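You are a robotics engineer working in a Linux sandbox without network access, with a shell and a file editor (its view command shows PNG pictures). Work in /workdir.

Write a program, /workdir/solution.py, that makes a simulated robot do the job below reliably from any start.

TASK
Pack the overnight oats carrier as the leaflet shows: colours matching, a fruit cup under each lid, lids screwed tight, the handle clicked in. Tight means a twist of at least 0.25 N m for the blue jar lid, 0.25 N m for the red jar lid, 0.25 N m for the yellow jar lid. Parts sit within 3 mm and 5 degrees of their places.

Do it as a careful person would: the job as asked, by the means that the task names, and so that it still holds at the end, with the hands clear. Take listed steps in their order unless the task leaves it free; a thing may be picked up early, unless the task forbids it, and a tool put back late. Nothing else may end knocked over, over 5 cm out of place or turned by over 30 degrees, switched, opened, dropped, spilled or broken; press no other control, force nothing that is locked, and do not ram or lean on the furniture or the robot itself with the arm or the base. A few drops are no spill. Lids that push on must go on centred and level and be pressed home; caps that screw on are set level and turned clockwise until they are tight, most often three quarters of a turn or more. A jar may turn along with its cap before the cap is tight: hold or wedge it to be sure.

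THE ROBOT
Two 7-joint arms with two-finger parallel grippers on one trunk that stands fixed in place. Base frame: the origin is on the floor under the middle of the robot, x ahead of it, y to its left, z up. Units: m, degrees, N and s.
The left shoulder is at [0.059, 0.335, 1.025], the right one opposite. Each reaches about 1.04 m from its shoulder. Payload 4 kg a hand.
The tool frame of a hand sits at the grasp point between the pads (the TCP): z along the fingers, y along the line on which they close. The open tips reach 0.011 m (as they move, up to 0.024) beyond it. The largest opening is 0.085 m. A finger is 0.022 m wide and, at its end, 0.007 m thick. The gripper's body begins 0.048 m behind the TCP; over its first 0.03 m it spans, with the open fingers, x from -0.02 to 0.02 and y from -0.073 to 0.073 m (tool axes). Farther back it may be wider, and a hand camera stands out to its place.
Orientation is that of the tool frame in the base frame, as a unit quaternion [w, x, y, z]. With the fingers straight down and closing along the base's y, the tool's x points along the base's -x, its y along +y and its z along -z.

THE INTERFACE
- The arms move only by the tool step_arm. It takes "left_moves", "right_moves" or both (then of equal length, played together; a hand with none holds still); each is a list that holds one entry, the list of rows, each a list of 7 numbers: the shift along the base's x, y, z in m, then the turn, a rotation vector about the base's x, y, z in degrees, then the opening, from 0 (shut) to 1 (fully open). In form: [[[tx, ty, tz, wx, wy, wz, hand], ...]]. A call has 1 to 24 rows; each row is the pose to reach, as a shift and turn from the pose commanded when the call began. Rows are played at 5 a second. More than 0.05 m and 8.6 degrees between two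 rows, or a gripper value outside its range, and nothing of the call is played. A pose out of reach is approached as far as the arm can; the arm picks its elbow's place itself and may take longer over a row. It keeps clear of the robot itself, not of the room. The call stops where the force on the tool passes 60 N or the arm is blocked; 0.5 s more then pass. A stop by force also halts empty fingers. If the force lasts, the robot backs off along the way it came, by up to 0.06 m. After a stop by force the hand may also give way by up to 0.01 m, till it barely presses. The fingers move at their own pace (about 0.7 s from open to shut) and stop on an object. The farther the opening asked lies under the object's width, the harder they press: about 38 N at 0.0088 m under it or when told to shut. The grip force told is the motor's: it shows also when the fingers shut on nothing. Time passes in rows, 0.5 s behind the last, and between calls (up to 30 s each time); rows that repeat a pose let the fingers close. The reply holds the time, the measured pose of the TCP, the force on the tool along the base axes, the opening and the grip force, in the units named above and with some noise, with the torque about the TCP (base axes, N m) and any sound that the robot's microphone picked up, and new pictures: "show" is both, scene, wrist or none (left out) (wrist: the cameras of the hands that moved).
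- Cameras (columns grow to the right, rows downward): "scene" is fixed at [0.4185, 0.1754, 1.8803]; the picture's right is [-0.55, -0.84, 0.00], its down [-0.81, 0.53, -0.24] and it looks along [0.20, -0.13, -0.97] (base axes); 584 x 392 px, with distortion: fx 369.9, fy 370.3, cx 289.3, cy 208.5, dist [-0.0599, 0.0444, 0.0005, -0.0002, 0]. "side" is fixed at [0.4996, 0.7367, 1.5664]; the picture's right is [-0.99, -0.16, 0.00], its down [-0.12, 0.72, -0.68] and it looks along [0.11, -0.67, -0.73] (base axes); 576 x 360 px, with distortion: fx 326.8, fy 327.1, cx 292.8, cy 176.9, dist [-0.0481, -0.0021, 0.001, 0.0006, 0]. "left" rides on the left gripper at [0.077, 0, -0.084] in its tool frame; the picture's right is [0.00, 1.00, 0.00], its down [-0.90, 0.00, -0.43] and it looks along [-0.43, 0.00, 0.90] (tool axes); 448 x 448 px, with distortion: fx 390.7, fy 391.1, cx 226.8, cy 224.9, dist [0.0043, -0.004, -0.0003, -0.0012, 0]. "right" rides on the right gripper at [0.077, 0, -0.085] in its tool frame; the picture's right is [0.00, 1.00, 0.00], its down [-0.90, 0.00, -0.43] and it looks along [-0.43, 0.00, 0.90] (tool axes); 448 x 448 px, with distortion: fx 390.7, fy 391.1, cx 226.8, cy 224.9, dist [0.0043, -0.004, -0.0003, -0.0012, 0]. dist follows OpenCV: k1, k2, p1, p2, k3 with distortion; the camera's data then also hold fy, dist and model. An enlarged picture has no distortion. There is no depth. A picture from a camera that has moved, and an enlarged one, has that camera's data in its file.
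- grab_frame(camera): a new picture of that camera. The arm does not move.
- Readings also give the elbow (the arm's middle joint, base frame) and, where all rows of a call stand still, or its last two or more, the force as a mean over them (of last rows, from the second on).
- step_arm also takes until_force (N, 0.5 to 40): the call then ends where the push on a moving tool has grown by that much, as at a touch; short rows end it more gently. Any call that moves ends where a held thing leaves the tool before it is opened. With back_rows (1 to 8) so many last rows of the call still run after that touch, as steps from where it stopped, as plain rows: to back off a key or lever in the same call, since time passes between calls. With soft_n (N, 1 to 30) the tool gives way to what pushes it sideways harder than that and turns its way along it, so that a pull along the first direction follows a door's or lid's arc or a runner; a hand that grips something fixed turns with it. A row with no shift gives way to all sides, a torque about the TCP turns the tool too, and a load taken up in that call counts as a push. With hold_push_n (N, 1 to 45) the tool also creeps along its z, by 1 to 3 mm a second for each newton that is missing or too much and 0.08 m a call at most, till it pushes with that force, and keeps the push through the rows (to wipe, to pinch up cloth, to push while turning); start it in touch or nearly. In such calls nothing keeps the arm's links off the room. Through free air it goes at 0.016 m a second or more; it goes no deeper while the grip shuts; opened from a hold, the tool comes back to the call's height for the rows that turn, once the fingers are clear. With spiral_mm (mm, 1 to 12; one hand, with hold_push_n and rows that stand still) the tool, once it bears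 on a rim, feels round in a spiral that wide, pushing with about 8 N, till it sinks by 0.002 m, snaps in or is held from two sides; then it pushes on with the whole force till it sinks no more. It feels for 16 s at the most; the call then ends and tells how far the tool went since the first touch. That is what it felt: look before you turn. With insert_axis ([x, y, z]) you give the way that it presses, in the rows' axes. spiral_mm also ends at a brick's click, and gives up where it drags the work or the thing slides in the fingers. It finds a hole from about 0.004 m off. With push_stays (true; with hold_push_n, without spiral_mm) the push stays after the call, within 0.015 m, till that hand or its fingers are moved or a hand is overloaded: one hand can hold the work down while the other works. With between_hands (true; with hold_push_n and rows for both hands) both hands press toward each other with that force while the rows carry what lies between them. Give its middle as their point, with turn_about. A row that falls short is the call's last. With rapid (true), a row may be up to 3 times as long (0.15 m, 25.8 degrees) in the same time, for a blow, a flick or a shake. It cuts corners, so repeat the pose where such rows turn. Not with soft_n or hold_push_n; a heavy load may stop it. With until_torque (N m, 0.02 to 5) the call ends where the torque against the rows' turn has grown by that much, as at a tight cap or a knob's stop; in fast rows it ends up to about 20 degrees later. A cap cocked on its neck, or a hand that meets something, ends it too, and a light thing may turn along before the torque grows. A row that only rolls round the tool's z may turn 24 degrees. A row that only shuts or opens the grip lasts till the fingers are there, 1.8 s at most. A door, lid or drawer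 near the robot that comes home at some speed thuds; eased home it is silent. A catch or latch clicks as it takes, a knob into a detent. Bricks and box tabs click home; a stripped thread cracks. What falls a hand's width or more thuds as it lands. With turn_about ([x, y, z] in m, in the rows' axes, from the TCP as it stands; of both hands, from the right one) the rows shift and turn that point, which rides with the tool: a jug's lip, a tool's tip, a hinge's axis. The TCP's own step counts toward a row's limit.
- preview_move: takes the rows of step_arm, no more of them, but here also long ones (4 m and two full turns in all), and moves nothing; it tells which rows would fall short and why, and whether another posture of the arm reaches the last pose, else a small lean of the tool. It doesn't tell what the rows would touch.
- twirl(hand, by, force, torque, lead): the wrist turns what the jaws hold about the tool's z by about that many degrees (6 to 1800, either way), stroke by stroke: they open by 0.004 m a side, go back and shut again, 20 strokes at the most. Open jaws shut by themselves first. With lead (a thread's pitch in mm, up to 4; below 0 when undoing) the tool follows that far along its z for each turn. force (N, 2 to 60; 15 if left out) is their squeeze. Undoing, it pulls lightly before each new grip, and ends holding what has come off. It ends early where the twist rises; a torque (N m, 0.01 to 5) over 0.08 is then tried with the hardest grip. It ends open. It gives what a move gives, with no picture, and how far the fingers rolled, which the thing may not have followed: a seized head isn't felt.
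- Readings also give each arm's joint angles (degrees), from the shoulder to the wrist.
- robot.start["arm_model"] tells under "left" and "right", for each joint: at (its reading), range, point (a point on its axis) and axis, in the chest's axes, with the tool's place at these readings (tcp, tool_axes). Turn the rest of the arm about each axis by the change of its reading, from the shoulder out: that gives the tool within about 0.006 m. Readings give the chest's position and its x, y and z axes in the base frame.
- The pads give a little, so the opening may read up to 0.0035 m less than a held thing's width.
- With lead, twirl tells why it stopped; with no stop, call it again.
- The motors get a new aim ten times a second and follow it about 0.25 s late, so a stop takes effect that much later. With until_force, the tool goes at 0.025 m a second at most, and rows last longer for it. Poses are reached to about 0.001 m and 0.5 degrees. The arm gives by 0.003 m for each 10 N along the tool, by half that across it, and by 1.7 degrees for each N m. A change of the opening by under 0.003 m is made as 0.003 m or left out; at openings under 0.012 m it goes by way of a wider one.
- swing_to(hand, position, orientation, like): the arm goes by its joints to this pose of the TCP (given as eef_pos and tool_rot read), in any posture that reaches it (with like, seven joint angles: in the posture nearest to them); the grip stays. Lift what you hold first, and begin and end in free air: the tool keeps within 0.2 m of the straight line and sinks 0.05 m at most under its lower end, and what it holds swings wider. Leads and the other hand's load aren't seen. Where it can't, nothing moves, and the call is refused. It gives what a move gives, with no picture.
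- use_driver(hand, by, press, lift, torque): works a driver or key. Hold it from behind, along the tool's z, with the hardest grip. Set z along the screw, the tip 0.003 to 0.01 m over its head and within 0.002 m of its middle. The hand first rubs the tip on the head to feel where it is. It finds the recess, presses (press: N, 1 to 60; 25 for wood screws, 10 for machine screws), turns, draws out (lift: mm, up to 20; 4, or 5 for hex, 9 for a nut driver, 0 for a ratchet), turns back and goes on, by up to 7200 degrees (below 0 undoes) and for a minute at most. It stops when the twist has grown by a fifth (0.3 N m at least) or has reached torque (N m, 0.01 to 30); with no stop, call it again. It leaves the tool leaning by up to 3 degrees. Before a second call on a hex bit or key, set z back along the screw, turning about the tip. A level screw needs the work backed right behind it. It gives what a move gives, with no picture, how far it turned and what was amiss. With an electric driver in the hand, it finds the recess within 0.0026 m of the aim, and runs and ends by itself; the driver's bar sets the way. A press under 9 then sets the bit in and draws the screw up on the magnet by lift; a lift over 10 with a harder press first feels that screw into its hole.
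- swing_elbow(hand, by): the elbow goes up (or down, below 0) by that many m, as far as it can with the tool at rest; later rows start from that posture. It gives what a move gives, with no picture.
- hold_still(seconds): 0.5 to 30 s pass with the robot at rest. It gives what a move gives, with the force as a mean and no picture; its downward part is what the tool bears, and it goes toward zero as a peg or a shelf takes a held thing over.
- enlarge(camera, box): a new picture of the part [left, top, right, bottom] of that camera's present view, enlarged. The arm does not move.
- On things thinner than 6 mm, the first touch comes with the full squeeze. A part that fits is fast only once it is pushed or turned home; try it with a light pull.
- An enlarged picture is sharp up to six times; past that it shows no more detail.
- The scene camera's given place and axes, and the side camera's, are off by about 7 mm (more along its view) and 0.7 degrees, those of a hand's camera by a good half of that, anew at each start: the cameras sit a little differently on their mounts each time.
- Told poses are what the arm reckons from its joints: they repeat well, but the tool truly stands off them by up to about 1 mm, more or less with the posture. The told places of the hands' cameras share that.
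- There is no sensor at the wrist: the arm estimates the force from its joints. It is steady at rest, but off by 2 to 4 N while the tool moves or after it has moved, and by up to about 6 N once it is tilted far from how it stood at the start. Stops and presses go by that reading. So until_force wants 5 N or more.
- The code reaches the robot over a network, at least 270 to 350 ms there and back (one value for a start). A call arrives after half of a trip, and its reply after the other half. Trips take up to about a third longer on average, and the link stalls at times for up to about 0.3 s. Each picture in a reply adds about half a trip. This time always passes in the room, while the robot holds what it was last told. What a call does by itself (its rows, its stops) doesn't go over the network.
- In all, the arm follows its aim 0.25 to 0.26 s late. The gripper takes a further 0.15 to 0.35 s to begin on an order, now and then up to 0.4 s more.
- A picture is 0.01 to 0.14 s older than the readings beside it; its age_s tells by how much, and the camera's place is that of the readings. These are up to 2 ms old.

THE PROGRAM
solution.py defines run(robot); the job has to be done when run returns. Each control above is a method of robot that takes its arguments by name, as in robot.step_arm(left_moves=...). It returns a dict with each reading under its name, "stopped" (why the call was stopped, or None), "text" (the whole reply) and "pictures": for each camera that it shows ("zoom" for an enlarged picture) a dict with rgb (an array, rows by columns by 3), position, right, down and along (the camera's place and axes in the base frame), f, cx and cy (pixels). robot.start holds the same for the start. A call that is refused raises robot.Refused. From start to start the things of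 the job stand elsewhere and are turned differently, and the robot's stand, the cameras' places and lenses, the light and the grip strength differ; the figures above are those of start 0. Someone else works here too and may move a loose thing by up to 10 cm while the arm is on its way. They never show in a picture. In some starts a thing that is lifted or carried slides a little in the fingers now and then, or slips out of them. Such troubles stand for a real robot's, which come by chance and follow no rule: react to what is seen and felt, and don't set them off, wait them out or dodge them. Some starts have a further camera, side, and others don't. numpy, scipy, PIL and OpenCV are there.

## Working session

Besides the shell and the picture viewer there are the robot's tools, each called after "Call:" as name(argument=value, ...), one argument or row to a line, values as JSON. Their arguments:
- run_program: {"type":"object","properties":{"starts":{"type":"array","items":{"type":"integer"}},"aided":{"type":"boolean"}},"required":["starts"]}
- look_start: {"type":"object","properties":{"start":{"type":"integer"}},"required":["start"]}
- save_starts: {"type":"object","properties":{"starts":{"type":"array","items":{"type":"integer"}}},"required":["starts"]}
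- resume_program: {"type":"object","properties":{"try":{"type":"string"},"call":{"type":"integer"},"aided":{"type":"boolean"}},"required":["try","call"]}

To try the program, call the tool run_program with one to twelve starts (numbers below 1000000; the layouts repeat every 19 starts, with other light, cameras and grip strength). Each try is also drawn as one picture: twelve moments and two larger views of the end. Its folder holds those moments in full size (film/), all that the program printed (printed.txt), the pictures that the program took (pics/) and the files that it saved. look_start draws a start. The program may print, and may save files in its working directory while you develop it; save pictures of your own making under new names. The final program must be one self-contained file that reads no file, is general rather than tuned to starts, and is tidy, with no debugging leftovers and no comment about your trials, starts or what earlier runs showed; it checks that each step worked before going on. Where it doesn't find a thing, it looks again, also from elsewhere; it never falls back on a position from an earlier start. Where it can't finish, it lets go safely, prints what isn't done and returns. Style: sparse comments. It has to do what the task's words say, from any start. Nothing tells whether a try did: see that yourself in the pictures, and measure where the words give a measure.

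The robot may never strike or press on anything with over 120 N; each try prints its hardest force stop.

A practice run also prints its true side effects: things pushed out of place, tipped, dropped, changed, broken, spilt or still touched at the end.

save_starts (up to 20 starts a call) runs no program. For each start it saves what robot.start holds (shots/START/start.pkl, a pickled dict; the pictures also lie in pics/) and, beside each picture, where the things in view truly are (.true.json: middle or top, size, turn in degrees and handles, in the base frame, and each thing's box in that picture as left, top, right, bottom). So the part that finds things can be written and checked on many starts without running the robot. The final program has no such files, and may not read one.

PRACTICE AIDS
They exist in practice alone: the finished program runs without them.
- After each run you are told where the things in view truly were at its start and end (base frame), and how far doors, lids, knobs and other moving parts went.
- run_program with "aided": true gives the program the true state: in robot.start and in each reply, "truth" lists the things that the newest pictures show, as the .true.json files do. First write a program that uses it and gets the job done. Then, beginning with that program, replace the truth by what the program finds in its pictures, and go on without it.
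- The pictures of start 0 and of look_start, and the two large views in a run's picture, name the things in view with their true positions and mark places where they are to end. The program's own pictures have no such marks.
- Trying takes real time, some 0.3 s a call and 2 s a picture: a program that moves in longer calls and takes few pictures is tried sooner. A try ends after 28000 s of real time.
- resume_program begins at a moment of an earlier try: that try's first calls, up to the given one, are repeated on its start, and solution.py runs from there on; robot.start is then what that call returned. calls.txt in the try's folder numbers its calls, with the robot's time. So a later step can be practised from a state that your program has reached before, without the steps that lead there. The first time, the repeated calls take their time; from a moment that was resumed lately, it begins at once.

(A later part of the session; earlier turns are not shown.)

```bash
cd /workdir && wc -l src/*.py && cat src/a_base.py src/c_arm.py
```

```text
  188 src/a_base.py
  246 src/b_vision.py
  209 src/c_arm.py
  190 src/d_parts.py
  209 src/e_find.py
  254 src/f_cell.py
  138 src/g_plan.py
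  382 src/h_pack.py
   68 src/y_debug.py
   17 src/z_run.py
 1901 total
"""Pack the overnight oats carrier: jars, fruit cups, lids, ice packs, spoons, handle.

The hand cameras are calibrated on the carrier, and parts are located by fitting their outlines.
A planner picks grasps that suit both ends of a move, setting a part down on the way where it
has to be stood up or passed to the other hand. Poses are 4x4 matrices; units are m and degrees.
"""
import functools
import itertools
import re

import cv2
import numpy as np
from scipy.optimize import least_squares
from scipy.spatial.transform import Rotation

HANDS = ('left', 'right')
X, Y, Z = np.eye(3)
MM = 0.001


class Trouble(Exception):
    """A step did not go as expected."""


# ---------------------------------------------------------------- geometry

def norm(v):
    return np.linalg.norm(v, axis=-1)


def unit(v):
    v = np.asarray(v, float)
    return v / np.maximum(norm(v), 1e-12)[..., None]


def dot(a, b):
    return np.sum(a * b, axis=-1)


def rot(axis, degrees):
    return Rotation.from_rotvec(np.multiply.outer(degrees, unit(axis)), degrees=True).as_matrix()


def rotvec(R):
    return Rotation.from_matrix(R).as_rotvec(degrees=True)


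def pose(R=np.eye(3), p=(0, 0, 0)):
    R, p = np.asarray(R, float), np.asarray(p, float)
    T = np.zeros(np.broadcast_shapes(R.shape[:-2], p.shape[:-1]) + (4, 4))
    T[..., :3, :3], T[..., :3, 3], T[..., 3, 3] = R, p, 1
    return T


def inv(T):
    return np.linalg.inv(T)


def place(T, points):
    return points @ np.swapaxes(T[..., :3, :3], -1, -2) + T[..., None, :3, 3]


def shifted(T, by):
    return pose(T[..., :3, :3], T[..., :3, 3] + by)


def nudged(T, twist):
    """T shifted by twist[:3] and turned about its own origin by twist[3:] (radians)."""
    return pose(Rotation.from_rotvec(twist[..., 3:]).as_matrix() @ T[..., :3, :3], T[..., :3, 3] + twist[..., :3])


def random_turns(rng, count):
    return Rotation.from_quat(rng.normal(size=(count, 4))).as_matrix()


def twist_to(A, B):
    """The twist that nudges A onto B."""
    return np.r_[B[:3, 3] - A[:3, 3], np.radians(rotvec(B[:3, :3] @ A[:3, :3].T))]


def angle(a, b):
    return np.degrees(np.arccos(np.clip(dot(unit(a), unit(b)), -1, 1)))


def apart(A, B):
    return norm(A[:3, 3] - B[:3, 3]), norm(rotvec(A[:3, :3] @ B[:3, :3].T))


def heading(v):
    return np.degrees(np.arctan2(v[..., 1], v[..., 0]))


def wrap(degrees, period=360):
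    return (degrees + period / 2) % period - period / 2


def turned_onto(T, a, b):
    """T turned about its origin, by the least angle, so that direction a becomes b."""
    return pose(rot(np.cross(a, b) + 1e-12 * X, angle(a, b)) @ T[:3, :3], T[:3, 3])


class Solids:
    """Boxes, each cut by a cylinder round its own z: rows of (pose, half sizes, radius)."""

    def __init__(self, rows):
        self.rows = list(rows)
        self.frames = np.array([r[0] for r in self.rows]).reshape(-1, 4, 4)
        self.half = np.array([r[1] for r in self.rows], float).reshape(-1, 3)
        self.radius = np.array([r[2] for r in self.rows], float)

    def __add__(self, other):
        return Solids(self.rows + other.rows)

    def at(self, T):
        return Solids((T @ frame, half, radius) for frame, half, radius in self.rows)

    def scaled(self, factor):
        return Solids((pose(frame[:3, :3], frame[:3, 3] * factor), np.multiply(half, factor), radius * factor)
                      for frame, half, radius in self.rows)

    def corners(self, grow=0.0):
        """For each solid, points that span it."""
        ring = rot(Z, np.arange(0, 360, 22.5)) @ X
        spans = []
        for frame, half, radius in zip(self.frames, self.half + grow, self.radius + grow):
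            flat = np.clip(ring * 9, -half, half)
            flat = ring * radius if radius <= half[:2].min() else flat * np.minimum(1, radius / norm(flat))[:, None]
            spans.append(place(frame, np.vstack([flat + half * Z, flat - half * Z])))
        return spans

    def local(self, points, pick=slice(None)):
        frames = self.frames[pick]
        return (points - frames[:, None, :3, 3]) @ frames[:, :3, :3]

    def distances(self, points, pick=slice(None)):
        p = self.local(points, pick)
        x, y, z = np.moveaxis(np.abs(p) - self.half[pick, None], -1, 0)

        def join(a, b):
            return np.hypot(np.maximum(a, 0), np.maximum(b, 0)) + np.minimum(np.maximum(a, b), 0)
        flat = np.maximum(join(x, y), np.hypot(p[..., 0], p[..., 1]) - self.radius[pick, None])
        return join(flat, z)

    def clearance(self, balls, most=0.03):
        """Free gap of each set of balls (..., n, xyzr), counted up to most."""
        flat = balls.reshape(-1, 4)
        gaps = np.full(len(flat), float(most))
        extent = (np.abs(self.frames[:, :3, :3]) @ self.half[..., None])[..., 0] + most
        low, high = flat[:, :3] - flat[:, 3:], flat[:, :3] + flat[:, 3:]
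        start, end = self.frames[:, :3, 3] - extent, self.frames[:, :3, 3] + extent
        for i in np.flatnonzero(np.all((start < high.max(0)) & (end > low.min(0)), axis=1)):
            near = np.flatnonzero(low[:, 2] < end[i, 2])
            near = near[np.all((low[near] < end[i]) & (high[near] > start[i]), axis=1)]
            gaps[near] = np.minimum(gaps[near], self.distances(flat[near, :3], [i])[0] - flat[near, 3])
        return gaps.reshape(balls.shape[:-1]).min(-1)

    def hide(self, eye, points, slack=1.2 * MM):
        """Which points lie behind a solid, seen from eye."""
        if not self.rows or not len(points):
            return np.zeros(len(points), bool)
        o = self.local(eye[None])
        d = self.local(points) - o
        length = norm(d)
        d = d / length[..., None] + 1e-9
        half = self.half[:, None] - 0.2 * MM
        a, b = (-half - o) / d, (half - o) / d
        enter, leave = np.minimum(a, b).max(-1), np.maximum(a, b).min(-1)
        dd, od = dot(d[..., :2], d[..., :2]), dot(o[..., :2], d[..., :2])
        root = od ** 2 - dd * (dot(o[..., :2], o[..., :2]) - (self.radius[:, None] - 0.2 * MM) ** 2)
        span = np.sqrt(np.maximum(root, 0))
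        enter = np.maximum(enter, (-od - span) / dd)
        leave = np.minimum(leave, (-od + span) / dd)
        return np.any((root > 0) & (enter < leave) & (enter > 0) & (enter < length - slack), axis=0)


def block(half, centre=(0, 0, 0), radius=9e3, R=np.eye(3)):
    return pose(R, centre), half, radius


def post(radius, z0, z1, x=0.0, y=0.0):
    return block((radius, radius, (z1 - z0) / 2), (x, y, (z0 + z1) / 2), radius)


def rod(radius, a, b):
    a, b = np.array(a, float), np.array(b, float)
    return block((radius, radius, norm(b - a) / 2), (a + b) / 2, radius, turned_onto(np.eye(4), Z, b - a)[:3, :3])


# ---------------------------------------------------------------- arms

UPPER_ARM, FOREARM, WRIST_TO_TCP = 0.4208, 0.3143, 0.3095
MAX_GAP = 0.0853
DOWN = np.diag([1.0, -1.0, -1.0])
CAMERA = pose(rot(Y, -25.5) @ rot(Z, 90), [0.0768, 0, -0.0847])
REST_JOINTS = [-20, 8, 0, 100, 0, 72, 20]


def tip_reach(gap):
    """How far the finger tips stand beyond the TCP at this opening."""
    return min(0.024, np.sqrt(0.05715 ** 2 - (gap / 2 - 0.005) ** 2) - 0.032)


def gripper_balls(gap):
    """The hand as balls (x, y, z, radius) in the tool frame."""
    g, tip = gap / 2 / MM, tip_reach(gap) / MM
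    finger = [(x, g + 3.7, tip - back, 3.7) for x in (-7.6, 0, 7.6) for back in (3.5, 9.5, 15.5, 21.5, 27.5, 34)]
    finger += [(x, g + 7.5, tip - back, 5) for x in (-3, 3) for back in (11, 18, 25, 32)]
    finger += [(x, g + y, tip - back, 8) for x in (-7, 7) for y, back in ((8, 44), (16, 49), (24, 51))]
    for t in np.linspace(0.2, 1, 5):
        finger += [(x, (g + 24) * (1 - t) + (54 + g / 6) * t, (tip - 51) * (1 - t) - (60 + g / 1.8) * t, 9) for x in (-8, 8)]
    for t in (0.3, 0.6):
        finger += [(x, (g + 8) * (1 - t) + 13 * t, (tip - 44) * (1 - t) - 75 * t, 8) for x in (-11.5, 11.5)]
    body = [(x, y, -58, 10) for x in (-9, 9) for y in (-14, 0, 14)]
    body += [(0, y, -82, 21) for y in (-42, -21, 0, 21, 42)]
    body += [(0, 0, -back, r) for back, r in ((122, 42), (150, 42), (190, 45), (230, 48), (270, 52), (310, 58))]
    body += [(79, 0, -99, 22), (53, 0, -113, 10)]
    body += [(-43, y, -back, 17) for y in (-13, 13) for back in (92, 110)]
    body += [(62, y, -150, 21) for y in (-32, 0, 32)]
    return np.array(finger + [(x, -y, z, r) for x, y, z, r in finger] + body) * MM


def moved_balls(T, balls):
    centres = place(T, balls[:, :3])
    return np.concatenate([centres, np.broadcast_to(balls[:, 3:], centres.shape[:-1] + (1,))], axis=-1)


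def backed(T, by):
    return shifted(T, -by * T[..., :3, 2])


def yaw_and_lean(R):
    """Split a tool orientation into a turn about the vertical and a lean that turns with it."""
    q = Rotation.from_matrix(R @ DOWN).as_quat()
    yaw = wrap(2 * np.degrees(np.arctan2(q[2], q[3])))
    return yaw, rotvec(rot(Z, -yaw) @ R @ DOWN)


def blend(A, B, extra_turn=0, pivot=0.0, step=0.02):
    """Poses from A to B; the point pivot behind the TCP goes straight, and a level load stays level."""
    (yaw_a, lean_a), (yaw_b, lean_b) = yaw_and_lean(A[:3, :3]), yaw_and_lean(B[:3, :3])
    turn = wrap(yaw_b - yaw_a) + extra_turn
    n = int(max(norm(A[:3, 3] - B[:3, 3]) / step, (abs(turn) + norm(lean_b - lean_a)) / (step * 300))) + 1
    t = np.linspace(0, 1, n + 1)[:, None]
    leans = Rotation.from_rotvec(lean_a * (1 - t) + lean_b * t, degrees=True).as_matrix()
    R = rot(Z, yaw_a + turn * t[:, 0]) @ leans @ DOWN
    return backed(pose(R, backed(A, pivot)[:3, 3] * (1 - t) + backed(B, pivot)[:3, 3] * t), -pivot)


def aim_camera(target, direction, distance, roll):
    """Tool poses whose camera looks at target; roll is the heading of the picture's top."""
    along = unit(direction)
    top = rot(Z, roll) @ X
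    down = -unit(top - along * dot(top, along)[..., None])
    R = np.stack(np.broadcast_arrays(np.cross(down, along), down, along), axis=-1)
    return pose(R, target - along * distance) @ inv(CAMERA)


class Arm:
    """One arm: its reach, its readings and its basic moves."""

    def __init__(self, robot, name):
        self.robot, self.name = robot, name
        self.reading = robot.start
        self.shoulder = np.add(robot.start['chest position'], robot.start['arm_model'][name]['point'][0]) + 0.1284 * Z
        self.side = np.sign(self.shoulder[1])
        self.rest = pose(DOWN, self.shoulder + [0.33, 0.12 * self.side, 0.03])
        self.opening = 1.0
        self.mount, self.cast = np.eye(4), np.zeros(2)
        self.load = self.hold = None
        self.width = self.held_gap = 0.0
        self.engaged = self.snapped = False
        self.tries = 0
        self.bias = (camera_pose(robot.start['pictures'][name]) @ inv(CAMERA))[:3, 3] - self.read('eef_pos')
        self.aim, self.trust = self.pose, 0

    def read(self, key):
        return np.array(self.reading[f'{self.name}_{key}'], float)

    @property
    def pose(self):
        R = Rotation.from_quat(np.roll(self.read('tool_rot'), -1)).as_matrix()
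        return pose(R, self.read('eef_pos') + self.bias)

    @property
    def gap(self):
        return float(self.read('finger_gap'))

    def posture(self, T):
        """Shoulder to wrist distance and the three wrist joints, with the elbow up."""
        x, z = T[..., :3, 0], T[..., :3, 2]
        line = backed(T, WRIST_TO_TCP)[..., :3, 3] - self.shoulder
        reach, line = norm(line), unit(line)
        side = unit(np.cross(Z, line))
        c = np.clip((FOREARM ** 2 + reach ** 2 - UPPER_ARM ** 2) / (2 * FOREARM * reach), -1, 1)[..., None]
        fore = c * line - np.sqrt(1 - c ** 2) * np.cross(line, side)
        hinge = unit(np.cross(fore, z))
        twist = np.degrees(np.arctan2(dot(z, side), dot(z, np.cross(side, fore))))
        roll = np.degrees(np.arctan2(dot(x, hinge), dot(x, np.cross(z, hinge))))
        return reach, twist, angle(fore, z), roll

    def strain(self, T):
        """0 in an easy posture, 1 at the edge of what the arm should be asked to do."""
        reach, twist, bend, roll = self.posture(T)
        return np.max([0 * reach, (reach - 0.64) / 0.085, (0.40 - reach) / 0.10, (np.abs(twist) - 60) / 45,
                       (35 - bend) / 20, (bend - 90) / 22, (np.abs(roll) - 110) / 48], axis=0)

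    def drawn_in(self, T, span):
        """The poses, moved level toward the shoulder wherever the wrist is farther from it than span."""
        line = backed(T, WRIST_TO_TCP)[..., :3, 3] - self.shoulder
        excess = norm(line[..., :2]) - np.sqrt(np.maximum(span ** 2 - line[..., 2] ** 2, 0))
        return shifted(T, -unit(line * [1, 1, 0]) * np.maximum(excess, 0)[..., None])

    def balls(self, gap, padding=0.0):
        """The hand with its load."""
        load = [moved_balls(self.hold, self.load.kind.balls + [0, 0, 0, padding])] if self.load else []
        return np.vstack([gripper_balls(gap), *load])

    @property
    def solids(self):
        hand = Solids([block((25, 70, 50), (0, 0, -30)), block((85, 55, 45), (20, 0, -120)),
                       post(58, -370, -160)]).scaled(MM).at(self.pose)
        return hand + hand.at(pose(p=-0.08 * Z)) if self.load else hand

    def call(self, control, **options):
        try:
            reply = getattr(self.robot, control)(**options)
        except self.robot.Refused as refusal:
            raise Trouble(f'{control} was refused: {refusal}') from None
        self.reading = {**self.reading, **reply}
        self.snapped |= bool(re.search('heard:.*(snap|click)', reply['text']))
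        trace(self, control, options, reply)  #DBG
        return reply

    def snap(self):
        width = self.robot.start['pictures'][self.name]['rgb'].shape[1::-1]
        view = View(self.call('enlarge', camera=self.name, box=[0, 0, *width])['pictures']['zoom'], self)
        # The camera's place is steadier than the readings, and the commanded pose isn't told at all.
        self.bias = self.bias + (view.tool - self.pose)[:3, 3] / 10
        self.trust = min(self.trust + 1, 5)
        log('   aim', twist_to(self.aim, view.tool) * np.r_[[1000] * 3, [57.3] * 3], self.trust, self.bias / MM)  #DBG
        self.aim = nudged(self.aim, twist_to(self.aim, view.tool) / self.trust)
        keep(view, self)  #DBG
        return view

    def resync(self):
        self.aim, self.trust = self.pose, 0

    def play(self, poses, **options):
        """One step_arm call through the poses; tells why it stopped, if it did."""
        twists = [twist_to(self.aim, T) for T in poses]
        rows = [[*twist[:3].tolist(), *np.degrees(twist[3:]).tolist(), self.opening] for twist in twists]
        stopped = self.call('step_arm', **{f'{self.name}_moves': [rows]}, **options)['stopped']
        self.aim = poses[-1]
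        off = apart(self.aim, self.pose)[0]
        if stopped or off > 4 * MM or 'hold_push_n' in options:
            self.resync()
        return stopped or ('fell short' if off > 0.015 else None)

    def follow(self, path, speed=0.04, **options):
        """Run along a path, easing in and out; speed is in m a row."""
        path = np.concatenate([self.aim[None], path])
        twists = np.array([twist_to(A, B) for A, B in zip(path, path[1:])])
        way = np.r_[0, np.cumsum(np.maximum(norm(twists[:, :3]) / speed, np.degrees(norm(twists[:, 3:])) / 7.5) + 1e-6)]
        steps = np.ones(int(way[-1] + 1.6))
        steps[[0, -1]] = 0.7 if len(steps) > 2 else 1
        marks = np.interp(np.cumsum(steps) / steps.sum() * way[-1], way, np.arange(len(way)))
        poses = [nudged(path[i], twists[i] * (u - i)) for u in marks for i in [min(int(u), len(twists) - 1)]]
        for chunk in np.array_split(poses, (len(poses) + 22) // 23):
            first = np.degrees(norm(twist_to(self.aim, chunk[0])[3:])) > 8.3 or apart(self.aim, chunk[0])[0] > 0.048
            lead_in = [nudged(self.aim, twist_to(self.aim, chunk[0]) / 2)] * int(first)
            stopped = self.play([*lead_in, *chunk], **options)
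            if stopped:
                return stopped
        return None

    def line(self, T, speed=0.02, **options):
        return self.follow(T[None], speed, **options)

    def roll(self, by, step, **options):
        """Turn the upright tool about its own axis in rows of step degrees; gives how far, and any stop."""
        before, angles = heading(self.pose[:3, 0]), np.linspace(0, by, int(np.ceil(abs(by) / step)) + 1)[1:]
        stopped = self.play(self.aim @ pose(rot(Z, angles)), **options)
        return wrap(before - heading(self.pose[:3, 0]) - by / 2) + by / 2, stopped

    def set_gap(self, gap):
        self.opening = float(np.clip(gap / MAX_GAP, 0, 1))

    def grip(self, gap):
        self.set_gap(gap)
        self.play([self.aim] * 2)

    def swing_home(self):
        self.call('swing_to', hand=self.name, position=self.rest[:3, 3].tolist(), like=REST_JOINTS,
                  orientation=np.roll(Rotation.from_matrix(self.rest[:3, :3]).as_quat(), 1).tolist())
        self.resync()
```

```bash
cd /workdir && cat src/d_parts.py src/g_plan.py
```

```text
# ---------------------------------------------------------------- the kit (sizes in mm)

COLOURS = {'blue': BLUE, 'red': RED, 'yellow': YELLOW}
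PITCH, FLOOR, POCKET_X, TUBE_X, SLOT_X, SLOT_Y, SOCKET_Y = 78, 6, -24, 23, 53, 48, 124
FINGER_ROOM = 3.5 * MM


def pinches(width, closing, approach, points, tilts, bites, cost=0.0):
    """Grasps (tool pose, width, cost) with the tips a bite beyond a point, tilted about the closing line."""
    grasps = []
    for point, tilt, bite, side in itertools.product(points, tilts, bites, (1, -1)):
        z = rot(closing, tilt) @ approach
        x = np.cross(closing, z)
        aside = 4 * np.sin(np.radians(2 * tilt)) * (bite < 8)
        centre = (point + z * bite - x * aside) * MM - z * tip_reach(width * MM)
        T = pose(np.column_stack([side * x, side * np.array(closing), z]), centre)
        grasps.append((T, width * MM, cost + (max(bites) - bite) / 30 + norm(np.subtract(point, points[0])) / 60))
    return grasps


class Kind:
    """A sort of part: how it looks, the room it takes, how it rests and how it may be held."""

    def __init__(self, edges, solids, opaque=None, centre=(0, 0, 0), turns=(np.eye(3),), rests=((Z, 360),),
                 twin=None, grasps=(), depth=0, tint=OWN, holders=(), rank=0, slack=3, faint=0.5,
                 give=(0.7, 0.3, 0.7, 0.5, 0.8, 0.5), sag=0, capture=1.4):
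        self.edges = np.vstack(edges)
        self.edges[:, POINT] *= MM
        self.solids, self.opaque = Solids(solids).scaled(MM), Solids(solids if opaque is None else opaque).scaled(MM)
        self.hull, self.rank = np.unique(np.vstack(self.solids.corners()).round(5), axis=0), rank
        self.balls = np.c_[self.hull, np.zeros(len(self.hull))]
        self.centre, self.depth, self.tint = np.multiply(centre, MM), depth * MM, tint
        self.slack, self.faint, self.give, self.sag, self.capture = slack * MM, faint, give, sag * MM, capture * MM
        self.fastens, self.slender, self.round = slack > 3, bool(holders), len(turns) > 8
        self.turns, self.holders = pose(np.array(turns)), Solids(holders).scaled(MM)
        self.rests = [(turned_onto(np.eye(4), up, Z), period) for up, period in rests]
        self.twin = None if twin is None else pose(rot(twin, 180), self.centre - rot(twin, 180) @ self.centre)
        kept = []
        for T, width, cost in grasps:
            alike = kept and np.abs(self.turns[:, None] @ np.array([k[0] for k in kept]) - T).max((2, 3)).min() < 1e-5
            if not alike and self.solids.clearance(moved_balls(T, gripper_balls(width + 2 * FINGER_ROOM))) > 2 * MM:
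                end_on = ramp(np.abs(unit((T @ CAMERA)[:3, 3])[2]), 0.9, 0.98)
                kept.append((T, width, cost + 1.5 * end_on))
        self.grasps, self.widths, self.costs = (np.array([k[i] for k in kept]) for i in range(3))


def carrier_kind():
    edges, solids = [rim(box(70, 138), FLOOR, 1, DARK, step=9), rim(box(70, 138), 0, -1, DARK, step=9)], []

    def pocket(hx, hy, x, y, tint):
        for z, up in ((26, 1), (FLOOR + 0.5, -1)):
            edges.append(rim(box(hx + 3, hy + 3, x, y), z, up, tint, step=5))
            edges.append(rim(box(hx, hy, x, y), z, up, tint, hollow=True, step=5))
        for s in (1, -1):
            solids.append(block((1.5, hy + 3, 13), (x + s * (hx + 1.5), y, 13)))
            solids.append(block((hx + 3, 1.5, 13), (x, y + s * (hy + 1.5), 13)))

    def tube(bore, x, y, z, tint):
        edges.append(prism(oval(10.5, None, x, y, 20), FLOOR + 0.5, z, tint))
        edges.append(rim(oval(bore, None, x, y, 16), z, 1, LIGHT, crease=True, hollow=True))
        solids.append(post(10.5, 0, z, x, y))
    for tint, row in zip(COLOURS.values(), (1, 0, -1)):
        pocket(26.2, 26.2, POCKET_X, row * PITCH, tint)
        tube(6.6, TUBE_X, row * PITCH, 34, tint)
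    for side in (1, -1):
        pocket(10.1, 36.15, SLOT_X, side * SLOT_Y, LIGHT)
        tube(6.35, 0, side * SOCKET_Y, 28, LIGHT)
    grasps = [grasp for side in (1, -1) for yaw in (0, -20, 20) for grasp in pinches(
        21, rot(Z, yaw) @ X, -Z, [(0, side * SOCKET_Y, 23)], range(-60, 61, 15), (9,), abs(yaw) / 100)]
    return Kind(edges, solids + [block((70, 138, FLOOR / 2), (0, 0, FLOOR / 2))], grasps=grasps)


def jar_kind():
    band = rounded(25.2, 25.2, 8.4)
    return Kind([rim(band, 28, -1, OWN, painted=True), rim(band, 40, 1, OWN, painted=True), flanks(band, 28, 40, PLAIN),
                 prism(rounded(23.1, 23.1, 7.7), 3, 46, PLAIN, crease=True)],
                [block((25.5, 25.5, 27.5), (0, 0, 27.5), 32.5), post(23.3, 55, 70)],
                opaque=[block((22.8, 22.8, 21.3), (0, 0, 24.5), 29), block((25, 25, 6), (0, 0, 34), 31.5)],
                centre=(0, 0, 34), turns=rot(Z, [0, 90, 180, 270]), rests=((Z, 90), (X, 360), (-Z, 90)), twin=X,
                grasps=pinches(50, Y, -Z, [(0, 0, 34), (0, 0, 42), (0, 0, 48)], range(-135, 136, 15), (16, 6)),
                depth=20, rank=3, faint=0.2)


def cup_kind():
    return Kind([prism(oval(22.45), 14, 26, OWN, crease=True), rim(oval(20.6), 26, 1, LIGHT, crease=True, hollow=True, step=1.5),
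                 flanks(oval(18), 0, 14, OWN), rim(oval(18), 0, -1, OWN)],
                [post(22.5, 14, 26), post(18, 0, 14)], centre=(0, 0, 15), turns=rot(Z, np.arange(0, 360, 15)),
                rests=((Z, 15), (-Z, 15), (rot(Y, -18) @ X, 360)), twin=X,
                grasps=pinches(45, Y, -Z, [(0, 0, 21), (0, 0, 22.5)], range(-135, 136, 15), (5.5,)), depth=14, rank=1)


def lid_kind():
    return Kind([rim(oval(28.8), 0, -1, OWN), rim(oval(28.3), 28.5, 1, OWN, crease=True), flanks(oval(29), 2, 26, OWN),
                 rim(oval(24.5), 0, -1, PLAIN, crease=True, hollow=True)],
                [post(29, 0, 29)], opaque=[post(28, 0.5, 28)], centre=(0, 0, 14.3), turns=rot(Z, np.arange(0, 360, 15)),
                rests=((Z, 15), (-Z, 15), (X, 360)), twin=X,
                grasps=pinches(57, Y, -Z, [(0, 0, 15), (0, 0, 19)], range(-135, 136, 15), (9, 5)), depth=28, slack=7)


def pack_kind():
    half, r = np.array([35, 9, 29]), 2.5
    edges = [moved_edges(pose(np.roll(np.eye(3), k, 0)), flanks(rounded(a, b, r, 3), r - c, c - r, OWN))
             for k in range(3) for a, b, c in [np.roll(half, -k)]]
    around = range(-90, 91, 15)
    return Kind(edges, [block(half)], opaque=[block(half - 1)], turns=[np.eye(3), *rot(np.eye(3), 180)],
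                rests=((Z, 180), (Y, 180), (X, 180)),
                grasps=pinches(18, Y, -Z, [(0, 0, 8), (0, 0, 14)], around, (8,))
                + pinches(70, X, -Z, [(0, 0, 6), (0, 0, 14)], around, (10, 3), 0.3)
                + pinches(58, Z, -X, [(6, 0, 0)], around, (10, 3), 0.3), depth=20)


def spoon_kind():
    bowl = pose(rot(Y, -90), (-3, 0, 87))
    return Kind([flanks(oval(6, n=24), 1.5, 62, OWN), rim(oval(5, n=16), 0.3, -1, OWN),
                 moved_edges(bowl, np.vstack([rim(oval(17, 12, n=30), 0, 1, OWN), rim(oval(17, 12, n=30), -1, -1, OWN)]))],
                [post(6, 0, 72), block((3, 12, 17), (0, 0, 87))], opaque=[post(5.8, 0, 62), post(4, 62, 72), block((2, 8, 12), (0, 0, 87))],
                centre=(0, 0, 55), rests=((Z, 360), (X, 360), (-X, 360)), twin=Z,
                grasps=pinches(6, X, -Z, [(0, 0, 88), (0, 0, 93)], range(-60, 61, 10), (10,))
                + [grasp for roll in range(-30, 31, 15) for grasp in pinches(
                    12, rot(Z, roll) @ Y, -Z, [(0, 0, 52)], range(-120, 121, 15), (3,), 1 + abs(roll) / 100)],
                depth=28, holders=[post(11, 0, 20)], rank=2, give=(0.1, 0.3, 0.1, 0.7, 0.05, 0.5), sag=20, capture=2)


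def handle_kind():
    bend = [(0, SOCKET_Y - 30 + 30 * np.cos(a), 105 + 30 * np.sin(a)) for a in np.radians(np.linspace(0, 90, 5))]
    line = np.array([(0, SOCKET_Y, 0), *bend, (0, 45, 135)])
    tubes = [rod(6, a * flip, b * flip) for a, b in zip(line, line[1:]) for flip in ((1, 1, 1), (1, -1, 1))]
    sleeve = rod(10, (0, -45, 135), (0, 45, 135))
    edges = [moved_edges(frame, flanks(oval(6, n=24), -half[2], half[2], GREY, step=5)) for frame, half, _ in tubes]
    grasps = [grasp for roll in range(-90, 91, 10) for grasp in pinches(
        20, rot(Y, roll) @ X, rot(Y, roll) @ -Z, [(0, 0, 135)], (0, -20, 20), (12,), abs(roll) / 90)]
    edges += [moved_edges(sleeve[0], edge) for edge in (
        flanks(oval(10, n=24), -42, 42, SLATE), rim(oval(7.5, n=24), 45, 1, SLATE), rim(oval(7.5, n=24), -45, -1, SLATE))]
    return Kind(edges, tubes + [sleeve],
                centre=(0, 0, 135), turns=rot(Z, [0, 180]), rests=((Z, 180), (X, 360)), grasps=grasps, depth=22, tint=SLATE,
                holders=[post(11, 0, 20, 0, side * SOCKET_Y) for side in (1, -1)], rank=4, slack=7,
                give=(0.5, 0.2, 0.5, 0.1, 0.5, 0.1), sag=10)


def pad_outline(gap):
    """The far edges and tips of both finger pads, in the tool frame."""
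    pad = rim(rounded(11.2, 30, 5.6, 4), 0, 1, DARK, step=2)
    pad = pad[(pad[:, 1] > -4) & ((pad[:, 0] < 0) | (pad[:, 1] > 28))]
    pad[:, POINT], pad[:, OUT], pad[:, FACE_A], pad[:, FACE_B] = pad[:, POINT] * MM, pad[:, FACE_A], Z, -Z
    sides = [pose(rot(X, 90), (0, s * (gap / 2 + 0.2 * MM), tip_reach(gap) - 29.6 * MM)) for s in (1, -1)]
    return Outline(np.vstack([moved_edges(side, pad) for side in sides]), Solids([]), on_hand=True)


class Part(Outline):
    """One thing of the kit; seat is its place in the carrier's frame."""

    def __init__(self, name, kind, tint=None, seat=(0, 0, 0)):
        self.name, self.kind, self.tint = name, kind, tint or kind.tint
        super().__init__(kind.edges.copy(), kind.opaque)
        self.edges[self.edges[:, TINT] == OWN, TINT] = self.tint
        self.standing = Outline(self.edges[self.edges[:, 2] > 22 * MM], self.opaque) if kind.slender else self
        self.seat = pose(p=np.multiply(seat, MM))
        self.pose = self.base = self.holder = self.stage = None
        self.packed = self.tight = False
        self.proud = self.turned = 0.0

    @property
    def done(self):
        return self.packed and (self.tight or not self.kind.fastens)

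    @property
    def middle(self):
        return place(self.pose, self.kind.centre[None])[0]

    @property
    def solids(self):
        return self.kind.solids.at(self.pose)


def kit():
    """The parts in the leaflet's order."""
    jar, cup, lid, pack, spoon = jar_kind(), cup_kind(), lid_kind(), pack_kind(), spoon_kind()

    def three(noun, kind, x, z):
        return [Part(f'{colour} {noun}', kind, tint, (x, row * PITCH, FLOOR + z))
                for (colour, tint), row in zip(COLOURS.items(), (1, 0, -1))]
    packs = [Part(f'{hand} ice pack', pack, CYAN, (SLOT_X, side * SLOT_Y, FLOOR + 29)) for hand, side in zip(HANDS, (1, -1))]
    for part in packs:
        part.seat[:3, :3] = rot(Z, 90)
    jars, cups, lids = three('jar', jar, POCKET_X, 0), three('cup', cup, POCKET_X, 56), three('lid', lid, POCKET_X, 56)
    for part, base in zip(cups + lids, jars + jars):
        part.base = base
    return jars + cups + lids + packs + three('spoon', spoon, TUBE_X, 0) + [Part('handle', handle_kind(), seat=(0, 0, FLOOR))]


# ---------------------------------------------------------------- choosing grasps

STAND_OFF = 0.07
REGRASP = 3.0
SEAT, ANYWHERE = None, 'anywhere'


def effort(arm, tools, widths, obstacles, spare=1):
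    """The cost of bringing the open hand to each tool pose; infinite where that leaves too little to spare."""
    lean = angle(tools[..., :3, 2], -Z)
    strain = np.max([arm.strain(T) for T in (tools, backed(tools, STAND_OFF), shifted(tools, 0.04 * Z))], axis=0)
    room, least = np.where((lean < 78 - 8 * spare) & (strain < 1.08 - 0.08 * spare), 8 * MM, 0), (0.1 + 1.4 * spare) * MM
    for width, back in itertools.product(np.unique(widths), (0, 0.02, 0.045)):
        left = (room > least) & (widths == width)
        if left.any():
            balls = moved_balls(backed(tools[left], back), gripper_balls(width + 2 * FINGER_ROOM))
            room[left] = np.minimum(room[left], obstacles.clearance(balls, 8 * MM))
    return np.where(room > least, strain ** 2 + (lean / 55) ** 2 + 2 * (1 - room / (8 * MM)) ** 2, np.inf)


def free_spots(part, bench, things):
    """A few clear places on the board or before it: near the part, and where both arms reach."""
    grid = [(x, y) for x in (-70, 0, 60) for y in range(-380, 381, 20)] + [(-160, y) for y in range(-300, 301, 20)]
    spots = np.array([bench.spot(x, y) for x, y in grid])
    spots = spots[things.clearance(np.c_[spots + 0.02 * Z, np.zeros(len(spots))][:, None], 0.1) > 0.058]
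    chosen = []
    for aim in (part.middle, bench.spot(-160, 0), bench.spot(-70, 200), bench.spot(-70, -200), bench.spot(0, 290)):
        chosen += [spot for spot in sorted(spots, key=lambda spot: norm(spot - aim))
                   if all(norm(spot - other) > 0.05 for other in chosen)][:1]
    return chosen


def stages(part, stances, bench, obstacles):
    """Poses in which the part may be set down, given its stances and the turns after which they repeat."""
    kind, things = part.kind, Solids(obstacles.rows[2:])
    for spot, (stance, period) in itertools.product(free_spots(part, bench, things), stances):
        for yaw in range(0, period, 45):
            T = pose(rot(Z, yaw) @ stance[:3, :3])
            T[:2, 3] = spot[:2] - place(T, kind.centre[None])[0, :2]
            T[2, 3] = bench.level(spot) - place(T, kind.hull)[:, 2].min()
            if bench.bears(place(T, kind.hull)) and things.clearance(moved_balls(T, kind.balls)) > 0.012:
                yield T


def random_grasps(part, rng, count=60000):
    """Grasps from above across any of a part's solids: tool poses, widths, and costs that grow away from its middle."""
    solids = part.kind.solids
    rows = rng.integers(len(solids.rows), size=count)
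    frames, half, axes = solids.frames[rows], solids.half[rows], np.eye(3)[rng.integers(3, size=count)]
    widths, radial = 2 * dot(half, axes), (solids.radius[rows] <= half[:, 0]) & (axes[:, 2] == 0)
    points = rng.uniform(-0.75, 0.75, (count, 3)) * half * np.where(radial[:, None], Z, 1 - axes)
    closing = (rot(Z, rng.uniform(0, 360, count) * radial) @ axes[..., None])[..., 0] * rng.choice((1, -1), (count, 1))
    along = unit(np.cross(closing, rng.normal(size=(count, 3))))
    grasps = frames @ pose(np.stack([np.cross(closing, along), closing, along], -1), points)
    costs = norm(grasps[:, :3, 3] - part.kind.centre) / 0.03
    keep = (widths < MAX_GAP - 3 * FINGER_ROOM) & (angle((part.pose @ grasps)[:, :3, 2], -Z) < 70)
    for width in np.unique(widths[keep]):
        some = keep & (widths == width)
        grasps[some] = backed(grasps[some], tip_reach(width) - 4 * MM)
        keep[some] = solids.clearance(moved_balls(grasps[some], gripper_balls(width + 2 * FINGER_ROOM)), 3 * MM) > 2 * MM
    return grasps[keep], widths[keep], costs[keep]


class Planner:
    """Finds the cheapest chain of grasps that takes a part to its seat."""

    def __init__(self, cell, part, failures):
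        self.cell, self.part, self.kind = cell, part, part.kind
        self.obstacles = cell.obstacles(part)
        self.rng = np.random.default_rng(failures)
        self.jitter = functools.partial(self.rng.uniform, 0, 0.3 * failures)
        self.costs = self.kind.costs + self.jitter((2, len(self.kind.costs)))
        self.targets, self.values = [SEAT], np.zeros(1)
        self.onward = self.table(cell.seat(part) @ self.kind.turns).min(1)[None]

    def table(self, poses, spare=1):
        """The effort of holding the part, by arm, pose and grasp."""
        tools = poses[:, None] @ self.kind.grasps
        return np.array([effort(arm, tools, self.kind.widths, self.obstacles, spare) for arm in self.cell.arms])

    def risk(self, T):
        """The price of a stage near the table's edge."""
        return 1.5 * (self.cell.bench.level(place(T, self.kind.centre[None])[0]) < self.cell.bench.top)

    def add_stages(self):
        if self.part.holder is not None:
            self.targets += list(self.part.holder @ pose(rot(Z, np.arange(0, 360, 45 if self.kind.twin is not None else 360))))
        self.targets += stages(self.part, self.kind.rests[self.kind.slender:], self.cell.bench, self.obstacles)
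        tables = np.array([self.onward[0]] + [self.table(T @ self.kind.turns).min(1) for T in self.targets[1:]])
        prices = REGRASP + np.array([self.risk(T) for T in self.targets[1:]])
        self.values = np.r_[0, np.full(len(prices), np.inf)]
        for _ in range(4):
            self.onward = tables + self.values[:, None, None]
            self.values[1:] = prices + (tables[1:] + self.onward.min(0) + self.costs).min((1, 2))

    def first_leg(self):
        """The arm, grasp and width to pick with, and where to put the part: a stage, its SEAT or ANYWHERE."""
        poses = self.part.pose @ (pose(rot(Z, np.arange(0, 360, 5))) if self.kind.round else self.kind.turns)
        for spare in (1, 0.5, 0.1):
            table = self.table(poses, spare)
            if (table.min(1) + self.onward + self.costs).min() > REGRASP + 2 and len(self.targets) == 1:
                self.add_stages()
            total = table.min(1) + self.onward + self.costs
            target, arm, grasp = np.unravel_index(total.argmin(), total.shape)
            log('plan', self.part.name, HANDS[arm], 'spare', spare, 'target', target, 'of', len(self.targets), 'cost', total.min(), 'pick', table[arm, :, grasp].min(), 'g', self.kind.costs[grasp], self.kind.grasps[grasp][:3, 3] / MM, angle(self.kind.grasps[grasp][:3, 2], -Z))  #DBG
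            if np.isfinite(total.min()):
                self.part.pose = poses[table[arm, :, grasp].argmin()]
                return self.cell.arms[arm], self.kind.grasps[grasp], self.kind.widths[grasp], self.targets[target]
            rescue = self.rescue(spare) if spare < 1 else None
            if rescue:
                return rescue
        raise Trouble('no grasp reaches it')

    def rescue(self, spare):
        """Any grasp at all, for a part that has fallen where the usual ones do not reach."""
        grasps, widths, costs = random_grasps(self.part, self.rng)
        table = costs + [effort(arm, self.part.pose @ grasps, widths, self.obstacles, spare) for arm in self.cell.arms]
        arm, grasp = np.unravel_index(table.argmin(), table.shape)
        log('rescue', self.part.name, HANDS[arm], spare, np.isfinite(table).sum(), table.min(), widths[grasp] / MM, grasps[grasp][:3, 3] / MM, grasps[grasp][:3, 2])  #DBG
        return (self.cell.arms[arm], grasps[grasp], widths[grasp], ANYWHERE) if np.isfinite(table.min()) else None

    def resting_place(self, arm):
        """The best stage, with a free way to it, for a part that is in the hand; at worst it is left to tip over."""
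        self.add_stages()
        stances = [(pose(rot(rot(Z, 45 * k) @ X, 25 * (k > 0))) @ arm.aim @ arm.hold, 360) for k in range(9)]
        options = list(zip(self.targets[1:], np.minimum(self.values[1:], 20)))
        options += [(T, 20 + self.risk(T) + (place(T, self.kind.centre[None])[0, 2] - self.cell.bench.table) / 0.01)
                    for T in stages(self.part, stances, self.cell.bench, self.obstacles)]
        tools = np.array([T for T, _ in options]).reshape(-1, 1, 4, 4) @ self.kind.turns @ inv(arm.hold)
        costs = effort(arm, tools, arm.width, self.obstacles, 0.5)
        totals = costs.min(1) + [value for _, value in options] + self.jitter(len(options))
        for i in np.argsort(totals)[:min(12, np.isfinite(totals).sum())]:
            if self.cell.way(arm, shifted(tools[i, costs[i].argmin()], (self.kind.depth + 0.04) * Z)):
                log('resting place', totals[i], options[i][0][:3, 3] / MM, angle(options[i][0][:3, 2], Z))  #DBG
                return options[i][0]
        raise Trouble('there is no place to set it down')
```

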